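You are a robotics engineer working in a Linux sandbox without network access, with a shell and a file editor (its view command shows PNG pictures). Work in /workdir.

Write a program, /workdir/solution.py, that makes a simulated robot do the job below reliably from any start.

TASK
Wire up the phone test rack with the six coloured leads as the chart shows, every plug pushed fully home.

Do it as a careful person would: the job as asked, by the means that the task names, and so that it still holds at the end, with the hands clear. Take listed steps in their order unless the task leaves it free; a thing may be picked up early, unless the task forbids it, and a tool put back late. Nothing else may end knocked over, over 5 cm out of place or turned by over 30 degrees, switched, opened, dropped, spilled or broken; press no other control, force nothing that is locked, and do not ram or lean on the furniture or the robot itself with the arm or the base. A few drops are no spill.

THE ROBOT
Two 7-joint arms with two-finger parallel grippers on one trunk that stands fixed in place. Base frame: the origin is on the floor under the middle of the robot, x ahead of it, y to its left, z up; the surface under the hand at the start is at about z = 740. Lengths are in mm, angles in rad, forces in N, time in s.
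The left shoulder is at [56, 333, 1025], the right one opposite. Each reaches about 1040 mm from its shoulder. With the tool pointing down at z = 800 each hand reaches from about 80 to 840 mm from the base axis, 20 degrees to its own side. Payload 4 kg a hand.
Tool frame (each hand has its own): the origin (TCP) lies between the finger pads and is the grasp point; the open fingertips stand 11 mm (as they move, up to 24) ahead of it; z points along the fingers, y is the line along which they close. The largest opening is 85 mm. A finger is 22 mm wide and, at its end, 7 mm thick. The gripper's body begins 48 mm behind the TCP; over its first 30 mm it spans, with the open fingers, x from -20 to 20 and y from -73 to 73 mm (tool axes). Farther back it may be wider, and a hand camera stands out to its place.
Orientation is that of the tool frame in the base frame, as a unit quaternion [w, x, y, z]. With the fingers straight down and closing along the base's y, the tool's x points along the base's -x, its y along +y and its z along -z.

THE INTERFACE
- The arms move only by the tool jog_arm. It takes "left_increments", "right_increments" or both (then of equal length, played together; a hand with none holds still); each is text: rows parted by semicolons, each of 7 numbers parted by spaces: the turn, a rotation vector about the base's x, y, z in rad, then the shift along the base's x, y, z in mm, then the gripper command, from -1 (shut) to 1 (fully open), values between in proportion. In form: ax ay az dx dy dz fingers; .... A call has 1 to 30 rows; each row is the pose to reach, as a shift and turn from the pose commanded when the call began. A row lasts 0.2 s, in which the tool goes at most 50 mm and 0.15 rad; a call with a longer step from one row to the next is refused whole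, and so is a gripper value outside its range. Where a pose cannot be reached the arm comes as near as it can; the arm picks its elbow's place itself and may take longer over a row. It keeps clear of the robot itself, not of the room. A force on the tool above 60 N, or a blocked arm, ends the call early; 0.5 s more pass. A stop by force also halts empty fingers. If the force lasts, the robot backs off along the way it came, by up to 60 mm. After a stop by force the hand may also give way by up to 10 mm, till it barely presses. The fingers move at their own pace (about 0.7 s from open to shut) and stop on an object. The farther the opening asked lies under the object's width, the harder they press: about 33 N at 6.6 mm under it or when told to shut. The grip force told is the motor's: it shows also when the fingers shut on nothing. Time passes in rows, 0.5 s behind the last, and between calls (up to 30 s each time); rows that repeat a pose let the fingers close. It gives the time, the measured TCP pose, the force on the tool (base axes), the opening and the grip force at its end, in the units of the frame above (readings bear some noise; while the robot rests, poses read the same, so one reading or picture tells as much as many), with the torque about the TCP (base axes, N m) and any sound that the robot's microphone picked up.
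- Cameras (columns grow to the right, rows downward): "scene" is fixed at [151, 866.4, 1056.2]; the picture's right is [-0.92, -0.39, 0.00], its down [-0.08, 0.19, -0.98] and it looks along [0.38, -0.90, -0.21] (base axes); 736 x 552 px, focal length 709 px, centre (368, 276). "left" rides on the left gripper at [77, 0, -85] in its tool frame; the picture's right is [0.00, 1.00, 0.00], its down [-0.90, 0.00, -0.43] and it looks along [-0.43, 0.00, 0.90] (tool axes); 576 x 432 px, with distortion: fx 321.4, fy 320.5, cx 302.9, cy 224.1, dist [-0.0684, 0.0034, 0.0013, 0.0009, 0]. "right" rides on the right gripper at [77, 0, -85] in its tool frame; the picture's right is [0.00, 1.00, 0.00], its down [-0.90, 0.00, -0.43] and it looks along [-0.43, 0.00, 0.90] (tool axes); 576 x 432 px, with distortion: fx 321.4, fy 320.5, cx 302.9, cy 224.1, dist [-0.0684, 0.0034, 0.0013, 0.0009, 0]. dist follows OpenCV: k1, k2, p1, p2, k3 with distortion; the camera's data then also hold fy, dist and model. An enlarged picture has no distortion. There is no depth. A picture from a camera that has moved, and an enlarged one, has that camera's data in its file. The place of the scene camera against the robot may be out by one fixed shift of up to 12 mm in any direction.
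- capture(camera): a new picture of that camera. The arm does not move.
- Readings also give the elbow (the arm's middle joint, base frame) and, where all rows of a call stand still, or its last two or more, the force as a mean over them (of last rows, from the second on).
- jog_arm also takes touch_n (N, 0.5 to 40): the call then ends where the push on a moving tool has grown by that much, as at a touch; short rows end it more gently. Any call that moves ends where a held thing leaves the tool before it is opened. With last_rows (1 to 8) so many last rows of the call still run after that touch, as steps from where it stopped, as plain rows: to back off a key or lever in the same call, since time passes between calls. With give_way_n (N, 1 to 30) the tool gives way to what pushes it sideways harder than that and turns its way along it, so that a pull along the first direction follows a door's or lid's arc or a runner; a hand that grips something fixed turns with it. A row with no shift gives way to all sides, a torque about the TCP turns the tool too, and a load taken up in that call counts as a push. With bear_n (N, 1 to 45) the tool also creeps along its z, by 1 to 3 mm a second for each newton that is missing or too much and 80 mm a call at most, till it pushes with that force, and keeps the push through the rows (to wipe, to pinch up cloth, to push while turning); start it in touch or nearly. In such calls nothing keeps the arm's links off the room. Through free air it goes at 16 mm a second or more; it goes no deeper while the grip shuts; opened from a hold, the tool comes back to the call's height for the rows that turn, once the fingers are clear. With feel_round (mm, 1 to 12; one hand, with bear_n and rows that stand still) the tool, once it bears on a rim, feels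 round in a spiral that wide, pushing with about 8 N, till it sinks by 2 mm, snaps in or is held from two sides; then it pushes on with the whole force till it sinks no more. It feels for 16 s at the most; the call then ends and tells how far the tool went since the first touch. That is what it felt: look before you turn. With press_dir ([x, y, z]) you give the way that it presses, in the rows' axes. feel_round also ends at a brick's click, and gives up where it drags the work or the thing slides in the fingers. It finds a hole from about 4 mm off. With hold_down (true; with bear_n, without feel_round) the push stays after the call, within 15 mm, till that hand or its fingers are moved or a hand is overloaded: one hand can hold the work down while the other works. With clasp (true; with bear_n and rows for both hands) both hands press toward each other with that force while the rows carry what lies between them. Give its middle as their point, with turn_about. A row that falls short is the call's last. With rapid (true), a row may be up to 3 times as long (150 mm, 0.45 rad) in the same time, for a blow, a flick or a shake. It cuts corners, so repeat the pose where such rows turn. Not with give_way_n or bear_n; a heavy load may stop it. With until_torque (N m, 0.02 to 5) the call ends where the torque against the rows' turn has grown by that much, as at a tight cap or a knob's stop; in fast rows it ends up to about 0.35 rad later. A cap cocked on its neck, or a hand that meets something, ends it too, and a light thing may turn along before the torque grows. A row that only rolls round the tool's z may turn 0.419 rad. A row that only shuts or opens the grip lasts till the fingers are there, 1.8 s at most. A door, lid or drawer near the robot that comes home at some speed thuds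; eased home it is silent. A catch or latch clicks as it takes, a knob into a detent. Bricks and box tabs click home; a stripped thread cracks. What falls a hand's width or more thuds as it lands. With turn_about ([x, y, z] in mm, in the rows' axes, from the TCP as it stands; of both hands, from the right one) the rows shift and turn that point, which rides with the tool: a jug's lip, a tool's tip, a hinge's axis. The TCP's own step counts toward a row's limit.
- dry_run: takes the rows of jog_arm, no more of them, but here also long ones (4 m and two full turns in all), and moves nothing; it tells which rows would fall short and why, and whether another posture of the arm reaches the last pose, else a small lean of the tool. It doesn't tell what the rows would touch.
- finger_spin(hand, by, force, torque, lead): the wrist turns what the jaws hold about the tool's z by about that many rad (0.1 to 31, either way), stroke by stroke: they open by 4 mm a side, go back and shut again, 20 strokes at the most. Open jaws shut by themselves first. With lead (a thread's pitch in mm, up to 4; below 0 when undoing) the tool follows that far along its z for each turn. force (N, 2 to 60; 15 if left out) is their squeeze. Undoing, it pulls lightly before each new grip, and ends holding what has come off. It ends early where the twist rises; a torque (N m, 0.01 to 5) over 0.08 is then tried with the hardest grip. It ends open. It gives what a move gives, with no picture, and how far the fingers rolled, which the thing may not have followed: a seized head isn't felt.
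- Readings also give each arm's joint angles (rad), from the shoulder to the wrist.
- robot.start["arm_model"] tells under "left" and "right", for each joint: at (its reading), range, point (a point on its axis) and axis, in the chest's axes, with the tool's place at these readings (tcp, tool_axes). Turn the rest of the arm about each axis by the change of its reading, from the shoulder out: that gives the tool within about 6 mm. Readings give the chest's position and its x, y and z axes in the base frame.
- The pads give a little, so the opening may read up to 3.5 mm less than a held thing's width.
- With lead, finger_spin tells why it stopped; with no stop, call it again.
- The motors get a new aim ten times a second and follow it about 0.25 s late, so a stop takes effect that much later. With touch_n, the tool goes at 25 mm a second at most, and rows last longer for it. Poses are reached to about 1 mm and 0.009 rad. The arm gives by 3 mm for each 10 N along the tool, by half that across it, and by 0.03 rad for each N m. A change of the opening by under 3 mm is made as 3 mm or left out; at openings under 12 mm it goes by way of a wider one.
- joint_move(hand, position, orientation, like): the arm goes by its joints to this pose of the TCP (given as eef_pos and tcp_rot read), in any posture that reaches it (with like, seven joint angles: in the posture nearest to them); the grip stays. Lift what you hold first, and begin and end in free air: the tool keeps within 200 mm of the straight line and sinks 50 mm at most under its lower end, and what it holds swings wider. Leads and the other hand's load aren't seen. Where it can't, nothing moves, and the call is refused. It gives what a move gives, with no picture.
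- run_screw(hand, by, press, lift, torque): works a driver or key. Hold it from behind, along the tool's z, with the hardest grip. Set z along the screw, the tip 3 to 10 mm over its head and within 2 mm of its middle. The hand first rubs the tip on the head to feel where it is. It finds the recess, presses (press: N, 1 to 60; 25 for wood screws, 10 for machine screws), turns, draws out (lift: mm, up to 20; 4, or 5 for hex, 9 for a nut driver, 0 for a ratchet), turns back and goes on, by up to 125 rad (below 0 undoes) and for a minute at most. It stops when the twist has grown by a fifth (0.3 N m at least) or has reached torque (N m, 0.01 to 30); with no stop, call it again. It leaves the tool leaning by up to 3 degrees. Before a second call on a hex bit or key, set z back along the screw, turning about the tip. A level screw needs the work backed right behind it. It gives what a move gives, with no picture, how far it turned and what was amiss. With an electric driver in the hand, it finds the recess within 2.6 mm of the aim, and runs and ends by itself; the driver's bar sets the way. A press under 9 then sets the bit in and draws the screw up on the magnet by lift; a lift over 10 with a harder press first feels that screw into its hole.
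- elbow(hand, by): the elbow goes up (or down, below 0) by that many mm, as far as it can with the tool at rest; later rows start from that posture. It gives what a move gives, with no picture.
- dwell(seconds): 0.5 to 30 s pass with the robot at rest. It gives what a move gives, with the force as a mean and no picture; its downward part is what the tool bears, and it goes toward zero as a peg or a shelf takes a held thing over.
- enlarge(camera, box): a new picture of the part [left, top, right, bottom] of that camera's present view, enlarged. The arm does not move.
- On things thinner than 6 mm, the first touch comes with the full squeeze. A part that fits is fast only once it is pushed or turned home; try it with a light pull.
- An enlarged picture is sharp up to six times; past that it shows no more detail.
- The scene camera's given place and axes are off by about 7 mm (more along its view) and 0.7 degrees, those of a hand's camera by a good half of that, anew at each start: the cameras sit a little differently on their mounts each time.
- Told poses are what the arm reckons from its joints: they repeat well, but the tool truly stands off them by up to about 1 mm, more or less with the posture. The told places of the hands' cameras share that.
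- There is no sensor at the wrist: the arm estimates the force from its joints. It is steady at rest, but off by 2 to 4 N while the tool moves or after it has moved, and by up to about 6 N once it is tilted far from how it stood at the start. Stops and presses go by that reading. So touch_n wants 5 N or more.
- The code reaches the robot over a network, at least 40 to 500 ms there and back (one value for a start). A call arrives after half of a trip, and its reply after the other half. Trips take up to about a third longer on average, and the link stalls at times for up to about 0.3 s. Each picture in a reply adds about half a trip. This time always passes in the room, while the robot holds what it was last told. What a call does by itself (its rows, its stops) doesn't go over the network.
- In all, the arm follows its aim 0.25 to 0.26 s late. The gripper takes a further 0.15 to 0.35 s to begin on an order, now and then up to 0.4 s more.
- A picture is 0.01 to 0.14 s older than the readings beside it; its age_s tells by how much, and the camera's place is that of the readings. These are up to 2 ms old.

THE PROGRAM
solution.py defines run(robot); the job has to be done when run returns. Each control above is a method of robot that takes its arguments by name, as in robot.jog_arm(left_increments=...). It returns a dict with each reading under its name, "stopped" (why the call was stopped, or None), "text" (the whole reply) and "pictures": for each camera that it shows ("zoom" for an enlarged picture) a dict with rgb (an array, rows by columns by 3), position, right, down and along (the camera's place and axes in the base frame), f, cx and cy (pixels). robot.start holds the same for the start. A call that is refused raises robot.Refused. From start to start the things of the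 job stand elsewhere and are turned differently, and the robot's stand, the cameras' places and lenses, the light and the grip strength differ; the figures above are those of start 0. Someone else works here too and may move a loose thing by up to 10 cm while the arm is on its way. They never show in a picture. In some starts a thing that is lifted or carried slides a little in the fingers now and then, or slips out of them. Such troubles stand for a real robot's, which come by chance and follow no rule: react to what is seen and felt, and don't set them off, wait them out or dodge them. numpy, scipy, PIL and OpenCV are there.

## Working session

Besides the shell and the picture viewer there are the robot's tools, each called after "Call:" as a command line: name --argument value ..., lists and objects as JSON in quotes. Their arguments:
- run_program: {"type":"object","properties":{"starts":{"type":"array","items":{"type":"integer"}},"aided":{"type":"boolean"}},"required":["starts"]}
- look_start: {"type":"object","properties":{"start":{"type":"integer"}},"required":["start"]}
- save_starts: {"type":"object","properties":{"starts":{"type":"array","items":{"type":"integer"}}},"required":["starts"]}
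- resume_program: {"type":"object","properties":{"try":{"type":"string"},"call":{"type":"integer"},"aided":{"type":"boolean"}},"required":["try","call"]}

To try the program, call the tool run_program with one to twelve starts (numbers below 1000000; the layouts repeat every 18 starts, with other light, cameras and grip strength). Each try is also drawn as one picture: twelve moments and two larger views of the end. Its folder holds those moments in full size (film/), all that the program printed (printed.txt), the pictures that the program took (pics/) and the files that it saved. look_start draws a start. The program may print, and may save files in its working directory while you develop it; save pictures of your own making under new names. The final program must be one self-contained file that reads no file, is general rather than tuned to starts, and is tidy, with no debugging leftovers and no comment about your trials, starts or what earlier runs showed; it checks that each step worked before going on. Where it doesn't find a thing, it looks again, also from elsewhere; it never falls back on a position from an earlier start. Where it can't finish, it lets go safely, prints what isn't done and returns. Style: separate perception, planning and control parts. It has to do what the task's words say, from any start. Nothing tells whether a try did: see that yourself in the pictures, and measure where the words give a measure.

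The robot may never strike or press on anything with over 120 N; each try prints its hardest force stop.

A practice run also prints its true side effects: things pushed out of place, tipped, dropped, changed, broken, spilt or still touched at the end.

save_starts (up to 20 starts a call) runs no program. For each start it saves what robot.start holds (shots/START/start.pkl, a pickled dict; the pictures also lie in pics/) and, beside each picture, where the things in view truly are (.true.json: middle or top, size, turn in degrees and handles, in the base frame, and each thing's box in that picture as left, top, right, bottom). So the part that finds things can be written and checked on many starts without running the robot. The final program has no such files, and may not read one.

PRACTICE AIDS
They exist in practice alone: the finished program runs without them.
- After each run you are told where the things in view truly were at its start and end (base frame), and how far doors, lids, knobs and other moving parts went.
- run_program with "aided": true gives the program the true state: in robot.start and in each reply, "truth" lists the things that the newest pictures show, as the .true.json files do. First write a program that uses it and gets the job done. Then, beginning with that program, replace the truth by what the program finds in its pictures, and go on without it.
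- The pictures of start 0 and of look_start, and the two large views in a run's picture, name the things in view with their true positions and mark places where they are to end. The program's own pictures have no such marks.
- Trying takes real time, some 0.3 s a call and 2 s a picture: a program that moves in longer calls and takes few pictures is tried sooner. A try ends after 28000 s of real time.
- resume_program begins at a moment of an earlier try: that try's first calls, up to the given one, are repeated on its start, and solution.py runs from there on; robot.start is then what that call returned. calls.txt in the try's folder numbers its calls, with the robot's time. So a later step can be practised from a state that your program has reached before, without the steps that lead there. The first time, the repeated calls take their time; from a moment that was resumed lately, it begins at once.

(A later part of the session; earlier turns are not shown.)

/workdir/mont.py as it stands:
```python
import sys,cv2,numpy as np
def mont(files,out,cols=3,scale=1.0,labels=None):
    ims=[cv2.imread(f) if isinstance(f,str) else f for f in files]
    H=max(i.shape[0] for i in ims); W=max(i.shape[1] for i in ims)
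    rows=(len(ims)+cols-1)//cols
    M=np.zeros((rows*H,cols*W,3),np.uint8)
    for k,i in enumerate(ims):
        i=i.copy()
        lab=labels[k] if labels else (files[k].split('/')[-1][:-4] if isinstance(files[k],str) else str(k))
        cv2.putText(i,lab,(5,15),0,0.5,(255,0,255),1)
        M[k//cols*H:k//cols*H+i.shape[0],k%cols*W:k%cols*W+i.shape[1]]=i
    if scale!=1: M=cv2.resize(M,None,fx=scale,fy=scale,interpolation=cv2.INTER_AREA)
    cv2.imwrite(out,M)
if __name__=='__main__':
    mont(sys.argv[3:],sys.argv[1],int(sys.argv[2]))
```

```bash
cd /workdir && cat src/d_rack.py src/e_leads.py
```

```text
# ======================================================================================
# Perception: the rack
# ======================================================================================

def rack_marks():
    """Patches by which the rack is known from afar: (colour, height, outlines with their weights)."""
    def top(name, grow):
        left, right, depth, _ = DEVICES[name]
        return np.array([(-grow, left + grow), (depth + grow, left + grow),
                         (depth + grow, right - grow), (-grow, right - grow)], float)

    marks = [("orange", DEVICES["meter"][3], [(top("meter", 14), -1.0), (top("meter", 0), 1.0)])]
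    for colour in ("blue", "red"):
        name = colour + " phone"
        marks.append((colour, DEVICES[name][3], [(top(name, 12), -0.7), (top(name, 1), 2.0), (top(name, -7), -0.7),
                                                 (top(name, -20), 0.0)]))
    return marks


def find_rack(views):
    """The rack's rough pose from the orange meter and the two phone cases, or None."""
    cell = 2.0
    xs, ys = np.arange(300, 1000, cell), np.arange(-700, 700, cell)
    grid = np.stack(np.meshgrid(xs, ys, indexing="ij"), -1)
    layers = []
    for colour, height, outlines in rack_marks():
        points = np.dstack([grid, np.full(grid.shape[:2], BENCH_Z + SOCKET_HEIGHT + height)])
        layer = np.zeros(grid.shape[:2], np.float32)
        for view in views:
            strength, seen = view.warp(points, hue_strength(view.rgb / bench_grey(view.rgb), colour))
            layer = np.maximum(layer, strength * seen)
        layers.append((layer, outlines))
    best, reach = (0.0, None), 200
    for yaw in np.radians(np.arange(-20, 20.1, 1.0)):
        scores = []
        for layer, outlines in layers:
            kernel = np.zeros((2 * reach + 1, 2 * reach + 1), np.float32)
            for outline, weight in outlines:
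                corners = (outline @ heading(yaw)[:2, :2].T / cell + reach)[:, ::-1]
                cv2.fillConvexPoly(kernel, np.round(corners * 16).astype(np.int32), weight, shift=4)
            scores.append(cv2.filter2D(layer, -1, kernel / kernel[kernel > 0].sum(), borderType=cv2.BORDER_CONSTANT))
        total = np.sum(scores, axis=0) * (np.min(scores, axis=0) > 0.08)
        i, j = np.unravel_index(total.argmax(), total.shape)
        if total[i, j] > best[0]:
            best = (total[i, j], Pose(np.array([xs[i], ys[j], BENCH_Z + SOCKET_HEIGHT]), heading(yaw)))
    return best[1] if best[0] > 0.8 else None


def socket_fit(view, rack, place, kind, reach, cell):
    """How well (0 to 1) a dark mouth in a light rim on a plain face explains the picture, for each offset
    of up to reach (sideways, upwards) from place in the rack's front plane."""
    half = np.array(kind.mouth) / 2
    size = np.ceil((half + RIM_WIDTH + 1.6) / cell).astype(int)
    y, z = np.meshgrid(np.arange(-size[0], size[0] + 1) * cell, np.arange(-size[1], size[1] + 1) * cell)
    outside = np.hypot(y, z) - half[0] if kind.round else np.maximum(np.abs(y) - half[0], np.abs(z) - half[1])
    count = size + np.round(np.array(reach) / cell).astype(int)
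    y, z = np.meshgrid(np.arange(-count[0], count[0] + 1) * cell, np.arange(-count[1], count[1] + 1) * cell)
    points = rack(place + np.stack([0 * y, y, z], -1))
    patch, seen = view.warp(points)
    pixels = view.project(points[count[1]:count[1] + 2, count[0]:count[0] + 2])
    blur = 0.8 / np.linalg.norm([pixels[0, 1] - pixels[0, 0], pixels[1, 0] - pixels[0, 0]], axis=1)
    mouth, framed = (cv2.GaussianBlur(ramp(outside - edge, cell / 2, -cell / 2), (0, 0), blur[0], sigmaY=blur[1])
                     for edge in (0.0, RIM_WIDTH))
    basis, scales = np.linalg.qr(np.stack([np.ones(mouth.size), framed.ravel(), mouth.ravel()], 1))
    basis = (basis * np.sign(np.diag(scales))).T.reshape(3, *mouth.shape).astype(np.float32)
    explained = spread = darkness = 0.0
    for channel in cv2.split(patch - patch.mean(axis=(0, 1))):
        level, frame, hole = (cv2.matchTemplate(channel, part, cv2.TM_CCORR) for part in basis)
        explained = explained + frame ** 2 + hole ** 2
        spread = spread + cv2.matchTemplate(channel ** 2, np.ones_like(basis[0]), cv2.TM_CCORR) - level ** 2
        darkness = darkness - hole
    whole = cv2.matchTemplate(seen.astype(np.float32), np.ones_like(basis[0]), cv2.TM_CCORR) > mouth.size - 0.5
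    return explained / (spread + 6.0 * mouth.size) * whole * (darkness > 1.5 * np.sqrt(mouth.size))


def peak_offset(response, cell):
    """The offset of a response's peak from its middle, as (columns, rows), to a fraction of a cell."""
    i, j = np.unravel_index(response[1:-1, 1:-1].argmax(), np.subtract(response.shape, 2))
    near = response[i:i + 3, j:j + 3]
    fine = [(line[0] - line[2]) / (2 * min(line[0] - 2 * line[1] + line[2], -1e-9)) for line in (near[1], near[:, 1])]
    return (np.array([j + 1, i + 1]) + np.clip(fine, -1, 1) - (np.array(response.shape[::-1]) - 1) / 2) * cell


def find_socket(view, rack, name, place, reach):
    """Where the picture shows the socket in the rack's front plane (rack frame), or None."""
    kind = socket_kind(name)
    if not view.inside(view.project(rack(place)), -100):
        return None
    for cell, span in ((0.25, reach), (0.08, (0.5, 0.5))):
        fit = socket_fit(view, rack, place, kind, span, cell)
        if fit.max() < 0.65:
            return None
        place = place + np.r_[0.0, peak_offset(fit, cell)]
    return place


def find_finger_corners(view):
    """Pixel places of the two fingertips' outer corners against the lighter bench, or None."""
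    cell, corners = 0.1, {}
    y, z = np.meshgrid(np.arange(-70, 71) * cell, np.arange(-60, 61) * cell)

    def step(inside, outside):
        return (outside / outside.sum() - inside / inside.sum()).astype(np.float32)

    edges = [step((abs(y - at) < 1) & (z < 0) & (z > -1), (abs(y - at) < 1) & (z > 0) & (z < 1)) for at in (-1.5, -3.5, -5.5)]
    edges += [step((abs(z - at) < 1) & (y < 0) & (y > -0.5), (abs(z - at) < 1) & (y > 0) & (y < 0.5)) for at in (-2, -4)]
    for side in (-1, 1):
        expected = finger_corner(side, view.opening)
        y, z = np.meshgrid(np.arange(-150, 151) * cell, np.arange(-210, 211) * cell)
        patch, _ = view.warp(view.tool(expected + np.stack([0 * y, side * y, z], -1)))
        steps = np.array([cv2.matchTemplate(np.log(patch.mean(axis=2) + 10), edge, cv2.TM_CCORR) for edge in edges])
        score = steps.mean(axis=0) * (steps.min(axis=0) > 0.12)
        if score.max() == 0:
            return None
        outward, ahead = peak_offset(score, cell)
        corners[side] = view.project(view.tool(expected + [0, side * outward, ahead]))
    return corners


def fit_mount_and_rack(sightings, rack, mount):
    """The camera's true seat and the rack's pose that agree best with what was seen.

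    A sighting is (view, pixel place, point, in_rack): a socket in the rack's frame, or a fingertip in the tool's.
    Returns the mount, the rack and the largest miss in mm.
    """
    def moved(x):
        return rack.nudged([*x[6:9], 0, 0, x[9]])

    def misses(x):
        found, rows = moved(x), []
        for view, uv, point, in_rack in sightings:
            camera, place = view.told.nudged(x[:6]), (found if in_rack else view.tool)(point)
            rows.append((view.project(place, camera) - uv) / view.focal * np.linalg.norm(place - camera.p))
        return np.ravel(rows)

    def cost(x):
        return np.r_[misses(x) / 0.15, x[:3] / 5, x[3:6] / 0.008, (moved(x).p[2] - BENCH_Z - SOCKET_HEIGHT) / 1.0,
                     x[6:8] / 30, x[9] / 0.03]

    x = least_squares(cost, np.r_[mount, np.zeros(4)], loss="soft_l1", f_scale=2.0, x_scale="jac").x
    return x[:6], moved(x), np.abs(misses(x)).max()



# ======================================================================================
# Perception: leads and plugs
# ======================================================================================

MAP_LEVEL = 4.0 - SOCKET_HEIGHT
PLUG_MIDDLE = Pose(np.array([-BODY_LENGTH / 2, 0.0, 0.0]), np.eye(3))
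LYING = (3.0, 3.0, 0.5, 0.03, 0.03, 0.15)      # how loosely a plug's pose is known on the bench,
GRIPPED = (1.5, 0.4, 1.0, 0.03, 0.06, 0.02)    # in the fingers
SEATED = (3.0, 1.0, 0.4, 0.03, 0.03, 0.04)     # and in a socket
CONTRASTS = {  # mixes of red, green and blue in which a lead stands out from all else
    "black": (-0.33, -0.33, -0.33), "white": (0.2, 0.3, 0.5), "red": (1.0, -1.0, 0.0),
    "yellow": (0.0, 1.0, -1.0), "green": (-0.6, 1.0, -0.4), "blue": (-0.5, -0.5, 1.0),
}


@dataclass(eq=False)
class Plug:
    colour: str
    kind: Kind
    pose: Pose
    match: float = 0.0      # the share of its outline that the picture bore out
    crowded: bool = False   # whether a loose lead lies where the fingertips would land

    @property
    def middle(self):
        return self.pose(PLUG_MIDDLE.p)


def outline(view, pose, kind, spacing):
    """Points (plug frame) on the outline of a plug's body and sleeve, and their outward normals in the picture."""
    hulls = []
    for part in plug_parts(kind):
        uv = view.project(pose(part))
        order = cv2.convexHull(uv.astype(np.float32), returnPoints=False).ravel()
        order = np.r_[order, order[0]]
        sides = np.diff(uv[order], axis=0)
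        hulls.append((part[order], uv[order], unit(sides[:, ::-1] * [1, -1] + 1e-9)))
    points, normals = [], []
    for own in hulls[:2]:
        corners, uv, outward = own
        lengths = np.r_[0, np.cumsum(np.linalg.norm(np.diff(uv, axis=0), axis=1))]
        along = np.arange(spacing / 2, lengths[-1], spacing)
        samples = np.column_stack([np.interp(along, lengths, values) for values in corners.T])
        at = view.project(pose(samples))
        free = np.all([np.einsum("pci,ci->pc", at[:, None] - other[1][:-1], other[2]).max(axis=1) > 0.6 * spacing
                       for other in hulls if other is not own], axis=0)
        points.append(samples[free])
        normals.append(outward[np.searchsorted(lengths, along) - 1][free])
    return np.vstack(points), np.vstack(normals)


def find_edges(view, image, uv, normals, reach):
    """Along each normal, how many pixels away the image falls most steeply, and how steeply."""
    steps = np.arange(-np.ceil(reach) - 1, np.ceil(reach) + 1.1, 0.5)
    profiles = view.sample(uv[:, None] + steps[:, None] * normals[:, None], image)
    fall, steps = (profiles[:, :-2] - profiles[:, 2:]), steps[1:-1]
    peaks = np.where((fall[:, 1:-1] >= fall[:, :-2]) & (fall[:, 1:-1] > fall[:, 2:]), fall[:, 1:-1], 0)
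    best, rows = (peaks * np.exp(-(steps[1:-1] / reach) ** 2)).argmax(axis=1), np.arange(len(uv))
    before, at, after = (fall[rows, best + k] for k in range(3))
    fine = np.clip((before - after) / (2 * np.minimum(before - 2 * at + after, -1e-6)), -1, 1)
    return steps[best + 1] + 0.5 * fine, peaks[rows, best] * view.inside(uv, 2.0)


def fit_plug(view, plug, spread, gripped=False):
    """The plug laid on its outline in the picture. spread says how far it may be from where it is thought:
    along, across and up, and in roll, pitch and yaw. The pads hide the flanks of a gripped plug."""
    def placed(change):
        return (plug.pose @ PLUG_MIDDLE).nudged(change) @ PLUG_MIDDLE.inverse()

    image = cv2.GaussianBlur(view.balanced @ np.float32(CONTRASTS[plug.colour]), (0, 0), 1.0)
    pixels_per_mm = view.focal[0] / ((plug.pose.p - view.pose.p) @ view.pose.R[:, 2])
    stiffness, change = np.asarray(spread, float) ** -2.0, np.zeros(6)
    for reach in (3.0, 2.0, 1.2, 0.8, 0.6):
        points, normals = outline(view, placed(change), plug.kind, 0.8 * pixels_per_mm)
        if gripped:
            free = (np.abs(points[:, 1]) < plug.kind.width / 2 - 0.7) | (points[:, 0] > -2.0)
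            points, normals = points[free], normals[free]
        uv = view.project(placed(change)(points))
        offsets, falls = find_edges(view, image, uv, normals, max(reach * pixels_per_mm, 1.5))
        offsets, weights = offsets / pixels_per_mm, ramp(falls, 0.008, max(0.4 * np.percentile(falls, 75), 0.02))
        slopes = np.column_stack([((view.project(placed(change + nudge)(points)) - uv) * normals).sum(axis=1)
                                  for nudge in 1e-4 * np.eye(6)]) / (1e-4 * pixels_per_mm)
        step = np.zeros(6)
        for scale in np.array([1.0, 0.7, 0.5, 0.35, 0.35]) * reach:
            trust = weights / (1 + ((offsets - slopes @ step) / scale) ** 2) ** 2 / 0.4 ** 2
            step = np.linalg.solve((slopes.T * trust) @ slopes + np.diag(stiffness),
                                   (slopes.T * trust) @ offsets - stiffness * change)
        change = change + step
    on_edge = np.abs(offsets - slopes @ step) < 0.2 + 0.7 / pixels_per_mm
    return Plug(plug.colour, plug.kind, placed(change), float(np.mean(weights * on_edge)))


@cache
def plug_stencil(kind, yaw, reach=30):
    """A filter (1 mm cells) that gives 1 for a plug of this heading with its middle at the centre."""
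    cells = np.stack(np.meshgrid(*[np.arange(-reach, reach + 1.0)] * 2, indexing="ij"), -1)
    x, y = np.moveaxis(cells @ heading(yaw)[:2, :2], -1, 0)
    ahead, aside = np.abs(x) - BODY_LENGTH / 2, np.abs(y) - kind.width / 2
    behind = (x < 0) & (ahead > 3) & (ahead < 15)
    parts = [((ahead < -0.5) & (aside < -0.5), 0.65), (behind & (np.abs(y) < 2), 0.35),
             (behind & (np.abs(y) > 4) & (np.abs(y) < 8), -0.3), ((ahead < 0) & (aside > 2) & (aside < 5), -0.4),
             ((x > 0) & (ahead > 2) & (ahead < 15) & (aside < 0), -0.3)]
    return sum(part * weight / part.sum() for part, weight in parts).astype(np.float32)


def likely_poses(patch, place, kind):
    """Rough poses of a plug that would explain the blob in the middle of a patch of a colour's map."""
    yaws = np.radians(np.arange(-180, 180, 7.5))
    scores = np.array([cv2.matchTemplate(patch, plug_stencil(kind, yaw), cv2.TM_CCORR) for yaw in yaws])
    least = max(0.45, scores.max() - 0.15)
    while scores.max() > least:
        turn, row, column = np.unravel_index(scores.argmax(), scores.shape)
        middle = np.r_[place + [row, column] - scores.shape[1] // 2, kind.height / 2 - SOCKET_HEIGHT]
        for glare in (0.0, 4.0):      # a shining nose can pass for part of the body
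            yield Pose(middle, heading(yaws[turn])).nudged([BODY_LENGTH / 2 - glare, 0, 0, 0, 0, 0])
        scores[np.abs(wrap(yaws - yaws[turn])) < 0.6] = 0


class Scan:
    """What a picture from above shows on the bench before the rack, as maps of 1 mm cells in the rack's frame."""

    def __init__(self, view, rack):
        self.view, self.rack, self.eye = view, rack, rack.inverse()(view.pose.p)
        self.corner = np.array([-380.0, np.round(self.eye[1]) - 230])
        cells = np.stack(np.meshgrid(np.arange(374.0), np.arange(461.0), indexing="ij"), -1) + self.corner
        points = rack(np.dstack([cells, np.full(cells.shape[:2], MAP_LEVEL)]))
        picture, self.seen = view.warp(points)
        self.seen &= view.warp(points, view.gripper_mask())[0] == 0
        picture[~self.seen] = bench_grey(view.rgb)
        bench = cv2.medianBlur(np.uint8(picture), 61) + np.float32(1)
        relative = picture / bench
        self.layers = {colour: hue_strength(relative, colour) for colour in CHART if colour in HUES}
        headroom = np.minimum(250 / bench.max(axis=2) - 1, 0.2).clip(0.04)
        self.layers["white"] = ramp(relative.min(axis=2) - 1, 0.3 * headroom, headroom)
        self.layers["black"] = ramp(relative.max(axis=2), 0.7, 0.5) * ramp(np.ptp(relative, axis=2), 0.25, 0.15)

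    def cords(self, colours, besides):
        """The map of the leads of these colours, without one plug and the first of its cord."""
        total = np.zeros(self.seen.shape, np.float32)
        for colour in colours:
            layer = self.layers[colour].astype(np.float32)
            if colour == besides.colour:
                half = besides.kind.width / 2 + 3
                own = besides.pose([[x, side * y, z] for x, y in ((16, half), (-26, half), (-70, 12)) for side in (-1, 1)
                                    for z in (-4, 5)])
                cv2.fillConvexPoly(layer, cv2.convexHull(np.int32(self.cells(own)[:, ::-1])), 0.0)
            total = np.maximum(total, layer)
        return cv2.morphologyEx(total, cv2.MORPH_OPEN, np.ones((2, 2)))

    def cells(self, points):
        """Where in the maps points show (rack frame), also those that stand above the bench."""
        rays = points - self.eye
        return self.eye[:2] + rays[..., :2] * (MAP_LEVEL - self.eye[2]) / rays[..., 2:] - self.corner

    def cover(self, layer, points):
        """For each set of points (rack frame), the share that a map covers."""
        return self.view.sample(self.cells(points)[..., ::-1], layer).mean(axis=-1)

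    def plugs(self, colour):
        """The plugs of this colour that lie in full view on the bench (rack frame), the clearest first."""
        layer = self.layers[colour].astype(np.float32)
        thick = cv2.GaussianBlur(layer, (0, 0), 3.0)
        candidates, found = [], []
        while thick.max() > 0.6 and len(candidates) < 40:
            row, column = np.unravel_index(thick.argmax(), thick.shape)
            cv2.circle(thick, (int(column), int(row)), 18, 0, -1)
            patch = cv2.getRectSubPix(layer, (85, 85), (float(column), float(row)))
            for kind in {socket_kind(name) for name in CHART[colour]}:
                candidates += [fit_plug(self.view, Plug(colour, kind, self.rack @ pose), LYING)
                               for pose in likely_poses(patch, self.corner + [row, column], kind)]
        for plug in sorted(candidates, key=lambda plug: -plug.match):
            plug.pose = self.rack.inverse() @ plug.pose
            if plug.match > 0.5 and all(np.linalg.norm(plug.middle - other.middle) > 15 for other in found):
                found.append(plug)
        return [plug for plug in found if self.shows(plug)]

    def shows(self, plug):
        cells = np.int32(self.cells(plug.pose([[x, y, 0] for x in (1, -36) for y in (-11, 11)])))
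        return np.all((cells >= 0) & (cells < self.seen.shape)) and self.seen[tuple(cells.T)].all()


def find_seated(view, rack, name):
    """The plug that belongs in this socket as the picture shows it there, relative to its home, or None."""
    colour, kind = socket_colour(name), socket_kind(name)
    home = rack @ Pose(socket_place(name), np.eye(3))
    plug = max((fit_plug(view, Plug(colour, kind, home.shifted(-gap * rack.R[:, 0])), SEATED) for gap in (0, 3, 6, 9)),
               key=lambda plug: plug.match)
    keep(view, "seated", plug)  #dbg
    plug.pose = home.inverse() @ plug.pose
    say(" seated", name, round(plug.match, 2), desc(plug.pose))  #dbg
    return plug if plug.match > 0.55 and np.abs(plug.pose.p[1:]).max() < 2.5 else None
```

```bash
cd /workdir && cat src/m_planning.py src/p_control.py
```

```text
# ======================================================================================
# Planning (all in the rack's frame)
# ======================================================================================

HAND_FOR = {"black": "left", "blue": "left", "red": "left", "white": "right", "yellow": "right", "green": "right"}
GRIP_POINT = -13.5      # where along a plug the fingertips' middle goes
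JAW_SLACK = 5.0         # how much wider than a plug the fingers come down
TIP_CLEARANCE = 0.8
PUSH_SAG = 0.05         # the hand loses this much of its lean under a firm push
MOST_SETBACKS = 10      # tries at one socket before it is given up


def grasp_for(plug, lean, turned=False):
    """The tool's pose for taking a plug off the bench; turned, the hand faces the plug's cord."""
    axes = tool_axes(heading(plug.pose.yaw + np.pi * turned), lean)
    tip = plug.pose([GRIP_POINT, 0, 0])
    lifted = max(0.0, tip[2] + SOCKET_HEIGHT - plug.kind.height / 2 - 1.5)
    tip[2] = TIP_CLEARANCE + FINGER_WIDTH / 2 * abs(np.sin(lean)) + lifted - SOCKET_HEIGHT
    return Pose(tip - fingertip_reach(plug.kind.width) * axes[:, 2], axes)


def obstacles(plugged):
    """Boxes (low and high corner) that the gripper must not meet: the devices and the plugs in them."""
    boxes = [((0, right, -SOCKET_HEIGHT), (depth, left, top)) for left, right, depth, top in DEVICES.values()]
    boxes.append(((-3, -420, -SOCKET_HEIGHT), (200, 420, 6 - SOCKET_HEIGHT)))
    for name in plugged:
        along, half = SOCKETS[name][0], socket_kind(name).width / 2
        boxes += [((-BODY_LENGTH, along - half, -6), (0, along + half, 6)), ((SLEEVE_END - 10, along - 4, -6), (0, along + 4, 4))]
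    return np.array(boxes, float)


def room(points, boxes):
    """For each set of points, the least distance to any of the boxes."""
    points = points[..., None, :]
    gaps = np.maximum(np.maximum(boxes[:, 0] - points, points - boxes[:, 1]), 0)
    return np.linalg.norm(gaps, axis=-1).min(axis=(-1, -2))


def within_reach(hand, tool):
    """Whether the arm takes this pose at ease: the wrist neither too near the shoulder nor twisted too far."""
    wrist = (hand.rack @ tool)([0, 0, -WRIST_SETBACK])
    facing = np.arctan2(-tool.R[0, 1], tool.R[1, 1])
    return 255 < np.linalg.norm(wrist - SHOULDERS[hand.name]) < 700 and abs(facing) < 1.75


def tail_of(name):
    return np.array([SLEEVE_END, SOCKETS[name][0]])


def hanging_colours(plugged):
    return {socket_colour(name) for name in plugged}


def block(xs, ys, zs):
    return np.stack(np.meshgrid(xs, ys, zs, indexing="ij"), -1).reshape(-1, 3).astype(float)


def landing_points(kind):
    """Where, beside a plug on the bench (its frame), a cord would get under the fingertips."""
    beside = kind.width / 2 + np.arange(2.0, JAW_SLACK / 2 + FINGER_THICKNESS + 1, 1.5)
    return block(np.arange(-26, -4, 2), np.r_[-beside, beside], [2 - kind.height / 2])


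def shaft_points(kind):
    """The space above a plug (its frame) in which a hanging cord would get between the fingers."""
    half = (kind.width + JAW_SLACK) / 2 + FINGER_THICKNESS
    return block(np.arange(-34, 9, 3), np.linspace(-half, half, 11), [8, 25, 42])


@dataclass(eq=False)
class Approach:
    """How to take a plug: come down at an offset from it, so as to push hanging cords aside on the way to it."""
    lean: float
    turned: bool
    offset: np.ndarray
    direct: bool        # whether the plug can go into its socket from this grasp


def plan_approach(hand, scan, plug, socket, plugged, level=False):
    """The best way to take a plug, or None. level asks for flat fingertips, to grip above a cord on the bench."""
    boxes, points = obstacles(plugged), gripper_points(plug.kind.width + JAW_SLACK)
    offsets = block(np.arange(-48, 49, 4), np.arange(-48, 49, 4), [0])
    cords = scan.cords(hanging_colours(plugged), besides=plug)
    costs = 3000 * scan.cover(cords, plug.pose(shaft_points(plug.kind)) + offsets[:, None]) + np.linalg.norm(offsets, axis=1)
    offsets = offsets[np.argsort(costs)[:120]]
    direct = [] if level or abs(plug.pose.yaw) > 1.0 else [(lean, False, True) for lean in (LEAN, 0.22, 0.38, 0.15)]
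    for lean, turned, is_direct in direct + [(lean, turned, False) for lean in (0.0, 0.15, -0.15, 0.3, -0.3, 0.45, -0.45, 0.6)
                                             for turned in (False, True)]:
        grasp = grasp_for(plug, lean, turned)
        if not within_reach(hand, grasp) or room(grasp(points), boxes) < 3:
            continue
        if is_direct:
            home = Plug(plug.colour, plug.kind, Pose(socket_place(socket), np.eye(3)))
            pushing = grasp_for(home, lean - PUSH_SAG)
            if room(pushing(gripper_points(plug.kind.width)), boxes[:len(DEVICES)]) < 0.5:
                continue
        for offset in offsets:
            path = [offset * share + UP * 12 for share in (0.33, 0.67, 1)] + [offset + UP * height for height in (25, 40, 55)]
            if within_reach(hand, grasp.shifted(offset)) and room(grasp(points) + np.array(path)[:, None], boxes).min() > 3:
                return Approach(lean, turned, offset, is_direct)
    return None


def lane_conflict(socket, middles):
    """How badly a plug in this socket would overhang plugs with their middles at these places."""
    aside = np.abs(middles[..., 1] - SOCKETS[socket][0])
    return 20.0 * ((aside < 30) & (middles[..., 0] > -75)) + 2.0 * ((aside < 35) & (middles[..., 0] > -140))


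def plan_rest(hand, scan, plug, grasp, socket, plugged, avoid):
    """A pose on the bench, clear of cords and easy to take from, in which to lay down a plug that the tool holds
    as in grasp. It keeps away from the places in avoid."""
    boxes, points = obstacles(plugged), gripper_points(plug.kind.width + 12)
    facing = np.arctan2(-grasp.R[0, 1], grasp.R[1, 1])
    yaw = plug.pose.yaw + np.clip(facing - plug.pose.yaw, -1.5, 1.5) - facing
    middles = block(np.arange(-190, -49, 7), plug.middle[1] + np.arange(-112, 113, 7), [plug.kind.height / 2 - SOCKET_HEIGHT])
    lying = Pose(np.zeros(3), heading(yaw)) @ PLUG_MIDDLE.inverse()
    wanted = block(np.arange(-38, 18, 3), np.arange(-21, 22, 3), [0, 20])
    costs = 3000 * scan.cover(scan.cords(CHART, besides=plug) + ~scan.seen * np.float32(0.1), lying(wanted) + middles[:, None])
    costs += np.linalg.norm(middles - plug.middle, axis=1) + 0.5 * np.maximum(-130 - middles[:, 0], 0)
    costs += sum(2 * lane_conflict(name, middles) for name in SOCKETS if name != socket)
    costs += sum(200 * (np.linalg.norm(middles[:, :2] - place[:2], axis=1) < 20) for place in avoid)
    for name in set(CHART[plug.colour]) & set(plugged):
        costs += 1000 * (np.linalg.norm(middles[:, :2] - tail_of(name), axis=1) > 260)
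    for middle in middles[np.argsort(costs)[:150]]:
        rest = Plug(plug.colour, plug.kind, lying.shifted(middle))
        tools = [rest.pose @ plug.pose.inverse() @ grasp] + [grasp_for(rest, 0.22)] * int(abs(yaw) < 1)
        if all(within_reach(hand, tool) and room(tool(points), boxes) > 6 for tool in tools):
            return rest.pose
    return None


def pairings(loose, plugged):
    """Each loose plug with the open socket that it belongs in. Where both ends are alike, left goes to left."""
    for colour, ends in CHART.items():
        for kind in dict.fromkeys(socket_kind(name) for name in ends):
            sockets = [name for name in ends if name not in plugged and socket_kind(name) == kind]
            plugs = sorted((plug for plug in loose if plug.colour == colour and plug.kind == kind), key=lambda plug: -plug.match)
            yield from zip(sorted(plugs[:len(sockets)], key=lambda plug: -plug.middle[1]), sockets)


def next_step(loose, plugged, setbacks):
    """The plug and socket to do next, or None: from right to left, unless that would bury another plug."""
    pairs = list(pairings(loose, plugged))

    def cost(pair):
        plug, socket = pair
        buried = sum(lane_conflict(socket, other.middle) for other, _ in pairs if other is not plug)
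        order = 0.6 * (len(CHART) - list(CHART).index(plug.colour)) + 0.1 * (socket == CHART[plug.colour][0])
        return order + buried + 8 * plug.crowded + 1.5 * setbacks[socket]

    return min((pair for pair in pairs if setbacks[pair[1]] < MOST_SETBACKS), key=cost, default=None)

# ======================================================================================
# Control
# ======================================================================================

class Rig:
    """The robot, its latest readings and its two hands."""

    def __init__(self, robot):
        self.robot = robot
        self.readings = robot.start
        self.snapped = False
        self.hands = {name: Hand(self, name) for name in ("left", "right")}

    def call(self, control, **arguments):
        self.readings = getattr(self.robot, control)(**arguments)
        self.snapped |= "snap" in str(self.readings.get("heard"))
        if self.readings.get("heard") or (self.readings["stopped"] and "as was asked" not in self.readings["stopped"]): say("  !", self.readings.get("heard"), str(self.readings["stopped"])[:150])  #dbg
        return self.readings


class Hand:
    """One arm with its gripper and camera."""

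    def __init__(self, rig, name):
        self.rig, self.name = rig, name
        self.asked_opening = FULL_OPENING
        self.mount = np.zeros(6)
        self.rack = None
        self.lens = View(rig.robot.start["pictures"][name])
        self.camera_seat = self.pose.inverse() @ self.lens.told

    def reading(self, key):
        return np.array(self.rig.readings[f"{self.name}_{key}"], float)

    @property
    def pose(self):
        w, x, y, z = self.reading("tcp_rot")
        return Pose(self.reading("eef_pos"), Rotation.from_quat([x, y, z, w]).as_matrix())

    @property
    def opening(self):
        return float(self.reading("grip_width"))

    def play(self, rows, **options):
        """Plays rows of (turn, shift) with the opening last asked."""
        fingers = np.clip(2 * self.asked_opening / FULL_OPENING - 1, -1, 1)
        text = ";".join(" ".join(f"{value:.4f}" for value in (*row, fingers)) for row in rows)
        return self.rig.call("jog_arm", **{self.name + "_increments": text}, **options)

    def move(self, *path, step=35.0, opening=None, **options):
        """Goes through the poses on straight lines. Returns why it stopped, or None."""
        if opening is not None:
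            self.asked_opening = opening
        poses, last = [], self.pose
        for goal in path:
            shift, turn = goal.p - last.p, rotvec(goal.R @ last.R.T)
            count = int(max(1, np.ceil(np.linalg.norm(shift) / step), np.ceil(np.linalg.norm(turn) / 0.1)))
            poses += [Pose(last.p + shift * k / count, rot(turn * k / count) @ last.R) for k in range(1, count + 1)]
            last = goal
        if "touch_n" not in options:
            poses.append(last)
        for first in range(0, len(poses), 30):
            start = self.pose
            rows = [np.r_[rotvec(pose.R @ start.R.T), pose.p - start.p] for pose in poses[first:first + 30]]
            stopped = self.play(rows, **options)["stopped"]
            if stopped:
                return stopped
        return None

    def grip(self, opening):
        self.asked_opening = opening
        self.play([np.zeros(6)] * 3)

    def look(self, points=None):
        """A picture from this hand, enlarged to the part that shows the given points."""
        width, height = self.lens.rgb.shape[1::-1]
        low, high = np.zeros(2), np.array([width, height], float)
        if points is not None:
            uv = self.lens.project(np.reshape(points, (-1, 3)), (self.pose @ self.camera_seat).nudged(self.mount))
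            half = high * np.clip((np.ptp(uv, axis=0) / high).max(), 1 / 6, 1) / 2
            middle = np.clip((uv.min(axis=0) + uv.max(axis=0)) / 2, half, high - half)
            low, high = middle - half, middle + half
        reply = self.rig.robot.enlarge(camera=self.name, box=[int(round(value)) for value in (*low, *high)])
        view = View(reply["pictures"]["zoom"], self.mount)
        view.tool, view.opening = view.told @ self.camera_seat.inverse(), self.opening
        view.hand = self  #dbg
        return view

    def go(self, place, lean=LEAN, yaw=0.0, **options):
        """Takes the TCP straight to a place in the rack's frame."""
        return self.move(self.rack @ Pose(np.array(place, float), tool_axes(heading(yaw), lean)), **options)


PARKING = {"left": 345.0, "right": -320.0}
CALIBRATION_SPOTS = {"left": (45.0, 300.0), "right": (-100.0, -290.0)}


def park(hand):
    hand.go([0, PARKING[hand.name], 170], lean=0.0)


def sight_fingertips(hand):
    """Sightings of the fingertips that held against two different backgrounds, or none."""
    along, earlier = CALIBRATION_SPOTS[hand.name][0], []
    hand.go([-85, along, 110], opening=50.0)
    for back, shift in ((-85, 0), (-85, 17), (-110, -25), (-140, 0), (-85, -40), (-170, 30), (-200, 0)):
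        hand.go([back, along + shift, 20])
        view = hand.look(hand.pose([finger_corner(side, 76.0) + [0, 0, 5] for side in (-1, 1)]))
        corners = find_finger_corners(view)
        if corners is None:
            continue
        if any(all(np.linalg.norm(corners[side] - other[side]) < 2 for side in corners) for other in earlier):
            return [(view, uv, finger_corner(side, view.opening), False) for side, uv in corners.items()]
        earlier.append(corners)
    return []


def calibrate(hand):
    """Finds how the hand's camera sits and where this arm reckons the rack to be. Returns whether it did."""
    inner, outer = CALIBRATION_SPOTS[hand.name]
    sightings = sight_fingertips(hand)
    hand.asked_opening = FULL_OPENING
    reach, sockets_seen = (25, 30), 0
    for back, along, up, half in ((-110, inner, 110, 110), (-45, inner, 65, 80), (-45, outer, 65, 85)):
        hand.go([back, along, up])
        view = hand.look(hand.rack([[0, along - half, 0], [0, along + half, 0]]))
        for name in SOCKETS:
            place = find_socket(view, hand.rack, name, socket_place(name), reach)
            if place is not None:
                sightings.append((view, view.project(hand.rack(place)), socket_place(name), True))
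                sockets_seen += 1
        hand.mount, hand.rack, miss = fit_mount_and_rack(sightings, hand.rack, hand.mount)
        if sockets_seen >= 2:
            reach = (8, 8)
    say(hand.name, "calibrated", len(sightings), round(miss, 2), hand.rack.p, hand.mount[:3])  #dbg
    return sockets_seen >= 6 and miss < 0.8


def look_down(hand, back, along, half_width):
    """A picture from straight above a place on the bench (rack frame)."""
    hand.go([back + 54, along, 135], lean=-0.25, opening=FULL_OPENING)
    return hand.look(hand.rack([[back, along + side * half_width, -SOCKET_HEIGHT] for side in (-1, 1)]))


CARRY_HEIGHT = 85.0     # of a carried plug above the bench: clear of the cords that hang from the rack


def surroundings(pose):
    """Points that frame a plug of this pose for a close picture."""
    return pose([[x, y, 0] for x in (-42, 16) for y in (-24, 24)])


def rise(hand):
    """Lifts the hand straight up till the fingertips are clear of all cords."""
    tip = hand.pose([0, 0, fingertip_reach(hand.opening)])
    hand.move(hand.pose.shifted(UP * max(0.0, BENCH_Z + CARRY_HEIGHT - tip[2])), step=20)


def look_closely(hand, plug, approach):
    """Hovers over a plug on the bench and measures it. Returns it, or None if it isn't there."""
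    hover = hand.rack @ grasp_for(plug, approach.lean, approach.turned).shifted(approach.offset + UP * 62)
    hand.move(hover.shifted(UP * 45), hover, opening=45.0)
    view, thought = hand.look(surroundings(hand.rack @ plug.pose)), hand.rack @ plug.pose
    seen = max((fit_plug(view, Plug(plug.colour, socket_kind(name), thought), LYING) for name in CHART[plug.colour]),
               key=lambda plug: plug.match)
    keep(view, "near", seen)  #dbg
    say(" near", round(seen.match, 2), desc(thought.inverse() @ seen.pose))  #dbg
    seen.pose = hand.rack.inverse() @ seen.pose
    return seen if seen.match > 0.4 else None


def take(hand, plug, approach):
    """Comes down on a plug and shuts the fingers. Returns the plug's pose in the tool's frame and how far above
    the planned height the fingertips landed."""
    grasp = hand.rack @ grasp_for(plug, approach.lean, approach.turned)
    over, offset = grasp.shifted(UP * (plug.kind.height + 2)), hand.rack.R @ approach.offset
    hand.grip(plug.kind.width + JAW_SLACK)
    hand.move(over.shifted(offset), over, step=12)
    hand.move(over)
    hand.move(grasp, step=4, touch_n=6)
    hand.grip(0.0)
    held = hand.pose.inverse() @ hand.rack @ plug.pose
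    square = grasp.inverse() @ hand.rack @ Pose(plug.pose.p, heading(plug.pose.yaw, plug.pose.pitch))
    say(" take", hand.opening, hand.pose.p - grasp.p, hand.reading("ft_force"), hand.reading("joint angles"), hand.reading("elbow") - hand.rack.p)  #dbg
    return Pose(held.p * [1, 0, 1], square.R), hand.pose.p[2] - grasp.p[2]


def holds(hand, kind):
    return abs(hand.opening - kind.width) < 1.5


def withdraw(hand, approach):
    """Lifts the hand from the bench the way it came."""
    low = hand.pose.shifted(UP * 10)
    if approach.offset.any():
        hand.move(low, low.shifted(hand.rack.R @ approach.offset), step=12)
    rise(hand)


def lay_down(hand, held, kind, rest, lift):
    """Carries a held plug to a pose on the bench, lift above it, and lets it go."""
    goal = (hand.rack @ rest @ held.inverse()).shifted(UP * 1.0)
    start = hand.pose
    hand.move(Pose(np.r_[start.p[:2], max(start.p[2], goal.p[2] + lift)], start.R), goal.shifted(UP * lift), step=15)
    hand.move(goal.shifted(UP * 8), step=15)
    hand.move(goal, step=4, touch_n=6)
    hand.grip(kind.width + 10)
    rise(hand)


def present(hand, held, name):
    """Brings a held plug before its socket and measures both in one picture. Returns the plug's pose in the
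    tool's frame and the socket's pose, or None if the plug is gone from the fingers or has slid too far."""
    colour, kind, place = socket_colour(name), socket_kind(name), socket_place(name)
    before = hand.rack @ Pose(place + [-36, 0, 0], np.eye(3)) @ held.inverse()
    above = before.shifted(UP * (CARRY_HEIGHT - SOCKET_HEIGHT))
    for goal in (above, before):
        if hand.move(goal, step=20) or not holds(hand, kind):
            return None
    thought = hand.pose @ held
    view = hand.look(np.vstack([surroundings(thought), hand.rack(place + [0, 0, 10])]))
    seen = fit_plug(view, Plug(colour, kind, thought), GRIPPED, gripped=True)
    keep(view, "held", seen)  #dbg
    found = find_socket(view, hand.rack, name, place, (3, 3))
    say(" held", round(seen.match, 2), desc(thought.inverse() @ seen.pose), hand.opening, "socket", None if found is None else found - place)  #dbg
    if seen.match > 0.45:
        held = view.tool.inverse() @ seen.pose
    return held, hand.rack @ Pose(place if found is None else found, np.eye(3))


def bear(hand, force, **options):
    hand.play([np.zeros(6)] * 4, bear_n=force, press_dir=hand.rack.R[:, 0].tolist(), **options)


def push_home(hand):
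    """Pushes harder step by step till the plug snaps in, then takes the load off. Returns whether it snapped."""
    for force in (15, 22, 30, 38, 45):
        if hand.rig.snapped:
            break
        bear(hand, force)
        say("  push", force, hand.rig.snapped, hand.rack.inverse()(hand.pose([0, 0, 24])), round(float(np.arcsin(hand.pose.R[0, 2])), 3), hand.reading("ft_force"))  #dbg
    bear(hand, 3)
    say("  eased", hand.rack.inverse()(hand.pose([0, 0, 24])), round(float(np.arcsin(hand.pose.R[0, 2])), 3), hand.reading("ft_force"))  #dbg
    return hand.rig.snapped


def insert(hand, held, socket, kind):
    """Sets a held plug into its socket and pushes it home. Returns whether its nose went in."""
    def tool_at(gap):
        return socket.nudged([-gap, 0, 0, 0, 0, 0]) @ held.inverse()

    def entered():
        return (socket.inverse() @ hand.pose @ held).p[0] + kind.nose[0]

    hand.rig.snapped = False
    hand.move(tool_at(kind.nose[0] + 6), step=12)
    hand.move(tool_at(kind.nose[0] + 3))
    say("  before", desc(socket.inverse() @ hand.pose @ held))  #dbg
    hand.move(tool_at(0.0), step=2, touch_n=8)
    say("  touch", desc(socket.inverse() @ hand.pose @ held), round(entered(), 1))  #dbg
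    if entered() < 2.5:
        bear(hand, 14)
        say("  bear", desc(socket.inverse() @ hand.pose @ held), round(entered(), 1))  #dbg
    if entered() < 2.5 and not hand.rig.snapped:
        bear(hand, 14, feel_round=4)
        say("  feel", desc(socket.inverse() @ hand.pose @ held), round(entered(), 1))  #dbg
    if entered() < 2.5 and not hand.rig.snapped:
        return False
    push_home(hand)
    return True


def let_go(hand, kind):
    hand.grip(kind.width + 12)
    hand.move(hand.pose.shifted(-2 * hand.rack.R[:, 0] + UP * 20), step=10)
    rise(hand)


def push_from_behind(hand, name, seated):
    """Takes a plug that stands in its socket by the sleeve and pushes on the back of its body."""
    axes = tool_axes(np.eye(3), LEAN)
    tip = socket_place(name) + seated.pose.p + [-BODY_LENGTH - FINGER_WIDTH / 2 - 1, 0, -7]
    grasp = hand.rack @ Pose(tip - fingertip_reach(6.0) * axes[:, 2], axes)
    hand.move(grasp.shifted(UP * 90), grasp.shifted(UP * 20), opening=16.0)
    hand.move(grasp, step=4, touch_n=8)
    hand.grip(0.0)
    hand.rig.snapped = False
    push_home(hand)
    let_go(hand, socket_kind(name))
```

```bash
cd /workdir && cat src/r_job.py show.py viz.py
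```

```text
# ======================================================================================
# The job
# ======================================================================================

SURVEY_SPOTS = {"left": (70, 270), "right": (-90, -290)}
SEARCH_SPOTS = {"left": (170, 20, 320, -110, 450), "right": (-190, -40, -340, 100, -450)}
CHECK_GROUPS = (("supply",), ("blue phone", "red phone"), ("hub 12 V", "hub 1", "hub 2"),
                ("hub 3", "meter in"), ("meter out", "jig USB"), ("jig audio", "speaker"))
HOME_GAP = 1.3      # a plug whose body shows farther than this from the device's face isn't home


class Job:
    """Keeps track of the leads and works through the chart."""

    def __init__(self, robot):
        self.rig = Rig(robot)
        self.hand = None
        self.loose = []
        self.plugged = set()
        self.setbacks = dict.fromkeys(SOCKETS, 0)
        self.bad_places = {name: [] for name in SOCKETS}

    def use(self, name):
        """Makes this hand the working one; the other waits out of the way."""
        if self.hand is not None and self.hand.name != name:
            park(self.hand)
        self.hand = self.rig.hands[name]
        return self.hand

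    def prepare(self):
        """Finds the rack and calibrates both hands against it. Returns whether it did."""
        hands = self.rig.hands
        rack = find_rack([hand.lens for hand in hands.values()])
        if rack is None:
            return False
        for hand in hands.values():
            hand.rack = rack
            park(hand)
        for name in ("left", "right"):
            if not any(calibrate(self.use(name)) for _ in range(3)):
                return False
            for along in SURVEY_SPOTS[name]:
                self.scan(-115, along, 200)
        return True

    def scan(self, back, along, half_width=170):
        """Looks down on a place and notes the loose plugs that show there."""
        scan = Scan(look_down(self.hand, back, along, half_width), self.hand.rack)
        keep(scan.view, "survey")  #dbg
        self.loose = [plug for plug in self.loose if not scan.shows(plug)]
        lying = set(CHART) - hanging_colours(self.plugged)
        for colour in {socket_colour(name) for name in SOCKETS if name not in self.plugged}:
            for plug in scan.plugs(colour):
                cords = scan.cords(lying - {colour}, besides=plug)
                plug.crowded = bool(scan.cover(cords, plug.pose(landing_points(plug.kind))[None])[0] > 0.04)
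                self.loose = [other for other in self.loose if np.linalg.norm(other.middle - plug.middle) > 12] + [plug]
        return scan

    def choose(self):
        """The next plug, its socket and a scan from straight above it, or None."""
        for looks in range(5):
            step = next_step(self.loose, self.plugged, self.setbacks)
            if step is None:
                return None
            plug, socket = step
            self.use(HAND_FOR[plug.colour])
            scan = self.scan(min(plug.middle[0], -60), plug.middle[1])
            steps = [next_step(self.loose, self.plugged, self.setbacks)] if looks < 2 else pairings(self.loose, self.plugged)
            for step in filter(None, steps):
                if step[0].colour == plug.colour and np.linalg.norm(step[0].middle - plug.middle) < 30 and scan.shows(step[0]):
                    return *step, scan
        return None

    def search(self):
        """Looks all over the bench for the plugs of open sockets. Returns whether there is one to work on."""
        for name in {HAND_FOR[socket_colour(name)] for name in self.open_sockets()}:
            self.use(name)
            for back in (-90, -200):
                for along in SEARCH_SPOTS[name]:
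                    self.scan(back, along)
                    if next_step(self.loose, self.plugged, self.setbacks):
                        return True
        return False

    def open_sockets(self):
        return [name for name in SOCKETS if name not in self.plugged and self.setbacks[name] < MOST_SETBACKS]

    def work_on(self, plug, socket, scan):
        """One try at getting a plug into its socket, or else to a better place on the bench."""
        hand, kind = self.hand, plug.kind
        say(plug.colour, socket, round(plug.match, 2), plug.crowded, desc(plug.pose), self.rig.readings["time_s"])  #dbg
        approach = plan_approach(hand, scan, plug, socket, self.plugged)
        say(" ", approach)  #dbg
        if approach is None:
            return
        seen = look_closely(hand, plug, approach)
        if seen is None or seen.kind != kind:
            rise(hand)
            return
        held, landed = take(hand, seen, approach)
        if landed > 1.8 or not holds(hand, kind):
            self.bad_places[socket].append(seen.middle)
            approach.direct = False
        if hand.opening < 6:
            hand.grip(kind.width + JAW_SLACK)
            withdraw(hand, approach)
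            return
        if not approach.direct:
            self.put_aside(scan, seen, held, socket, 14.0)
            return
        withdraw(hand, approach)
        presented = present(hand, held, socket)
        if presented and insert(hand, *presented, kind):
            let_go(hand, kind)
            self.loose.remove(plug)
            if self.rig.snapped:
                self.plugged.add(socket)
            else:
                self.check([socket])
        else:
            hand.move(hand.pose.shifted(-15 * hand.rack.R[:, 0]), step=10)
            rise(hand)
            if hand.opening > 6:
                self.put_aside(scan, seen, held, socket, CARRY_HEIGHT)

    def put_aside(self, scan, plug, held, socket, lift):
        """Lays the held plug down where it is easy to take; plug tells how it lay."""
        grasp = plug.pose @ held.inverse()
        rest = plan_rest(self.hand, scan, plug, grasp, socket, self.plugged, self.bad_places[socket]) or plug.pose
        say(" aside", desc(rest))  #dbg
        lay_down(self.hand, held, plug.kind, rest, lift)
        self.loose = [other for other in self.loose if np.linalg.norm(other.middle - plug.middle) > 12]
        self.loose.append(Plug(plug.colour, plug.kind, rest))

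    def check(self, names):
        """Looks at neighbouring sockets from above, pushes home what stands out, and notes which are plugged."""
        hand = self.use(HAND_FOR[socket_colour(names[0])])
        places = [SOCKETS[name][0] for name in names]
        for pushes_left in (2, 1, 0):
            view = look_down(hand, -45, np.mean(places), np.ptp(places) * 0.6 + 45)
            seated = {name: find_seated(view, hand.rack, name) for name in names}
            standing = {name: plug for name, plug in seated.items() if plug and plug.pose.p[0] < -HOME_GAP}
            if not standing or not pushes_left:
                break
            for name, plug in standing.items():
                push_from_behind(hand, name, plug)
        self.plugged -= set(names)
        self.plugged |= {name for name, plug in seated.items() if plug and name not in standing}

    def wire(self):
        """Works till a last look at all sockets finds every plug home, or nothing more can be done."""
        checked = False
        for _ in range(80):
            step = self.choose()
            if step:
                self.work_on(*step)
                self.setbacks[step[1]] += step[1] not in self.plugged
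                checked = False
            elif not checked:
                for names in CHECK_GROUPS:
                    self.check(names)
                checked = True
            elif not self.search():
                return


def run(robot):
    job = Job(robot)
    try:
        if job.prepare():
            job.wire()
        else:
            print("The rack could not be located.")
    except robot.Refused as refusal:
        print("A move was refused:", refusal)
    for hand in job.rig.hands.values():
        if hand.rack is not None:
            hand.grip(max(hand.asked_opening, 30.0))
            rise(hand)
            park(hand)
    missing = [f"{socket_colour(name)} lead in {name}" for name in SOCKETS if name not in job.plugged]
    print("Not done: " + ", ".join(missing) if missing else "All twelve plugs are home.")
import pickle,sys
from viz import *
from mont import mont
d,kinds=sys.argv[1],sys.argv[2].split(','); sl=slice(*[int(x) if x else None for x in sys.argv[3].split(':')]) if len(sys.argv)>3 else slice(None)
log=pickle.load(open(f'runs/{d}/log.pkl','rb')); ims=[];labs=[]
for i,e in [(i,e) for i,e in enumerate(log) if e['kind'] in kinds][sl]:
    v=mkview(e)
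    if e.get('plug'):
        c,k,p,R,m=e['plug']; ims.append(crop(v,[Plug(c,KINDS[k],Pose(p,R))],320,26)); labs.append(f"{i} {e['kind']} {m:.2f}")
    else: ims.append(cv2.resize(np.uint8(v.rgb[...,::-1]),(432,324),interpolation=cv2.INTER_AREA)); labs.append(f"{i} {e['kind']}")
mont(ims,'v/a.png',4 if max(i.shape[1] for i in ims)>320 else 6,1,labs)
import cv2,numpy as np
from lib import *
SEAT=Pose(np.array([77.,0,-85]),Rotation.from_matrix(np.array([[0,1,0],[-.902,0,-.431],[-.431,0,.902]]).T).as_matrix())
def mkview(e,opening=85):
    v=View(e['pic'],e['mount']); v.opening=e.get('w',opening); v.tool=v.told@SEAT.inverse(); return v
def crop(v,plugs,size=300,half_mm=32,centre=None):
    p=plugs[0]; c=v.project(p.pose([-12,0,0]) if centre is None else centre); ppm=v.focal[0]/((p.pose.p-v.pose.p)@v.pose.R[:,2]); k=size/(2*half_mm*ppm)
    M=np.array([[k,0,size/2-k*c[0]],[0,k,size/2-k*c[1]]])
    im=cv2.warpAffine(np.uint8(v.rgb[...,::-1]).copy(),M,(size,size),flags=cv2.INTER_CUBIC)
    for p,col in zip(plugs,[(255,0,255),(255,255,0),(0,255,255)]):
        pts,n=outline(v,p.pose,p.kind,0.8*ppm)
        for q in v.project(p.pose(pts))@M[:,:2].T+M[:,2]: cv2.circle(im,tuple(np.round(q*16).astype(int)),10,col,-1,cv2.LINE_AA,4)
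    return im
```

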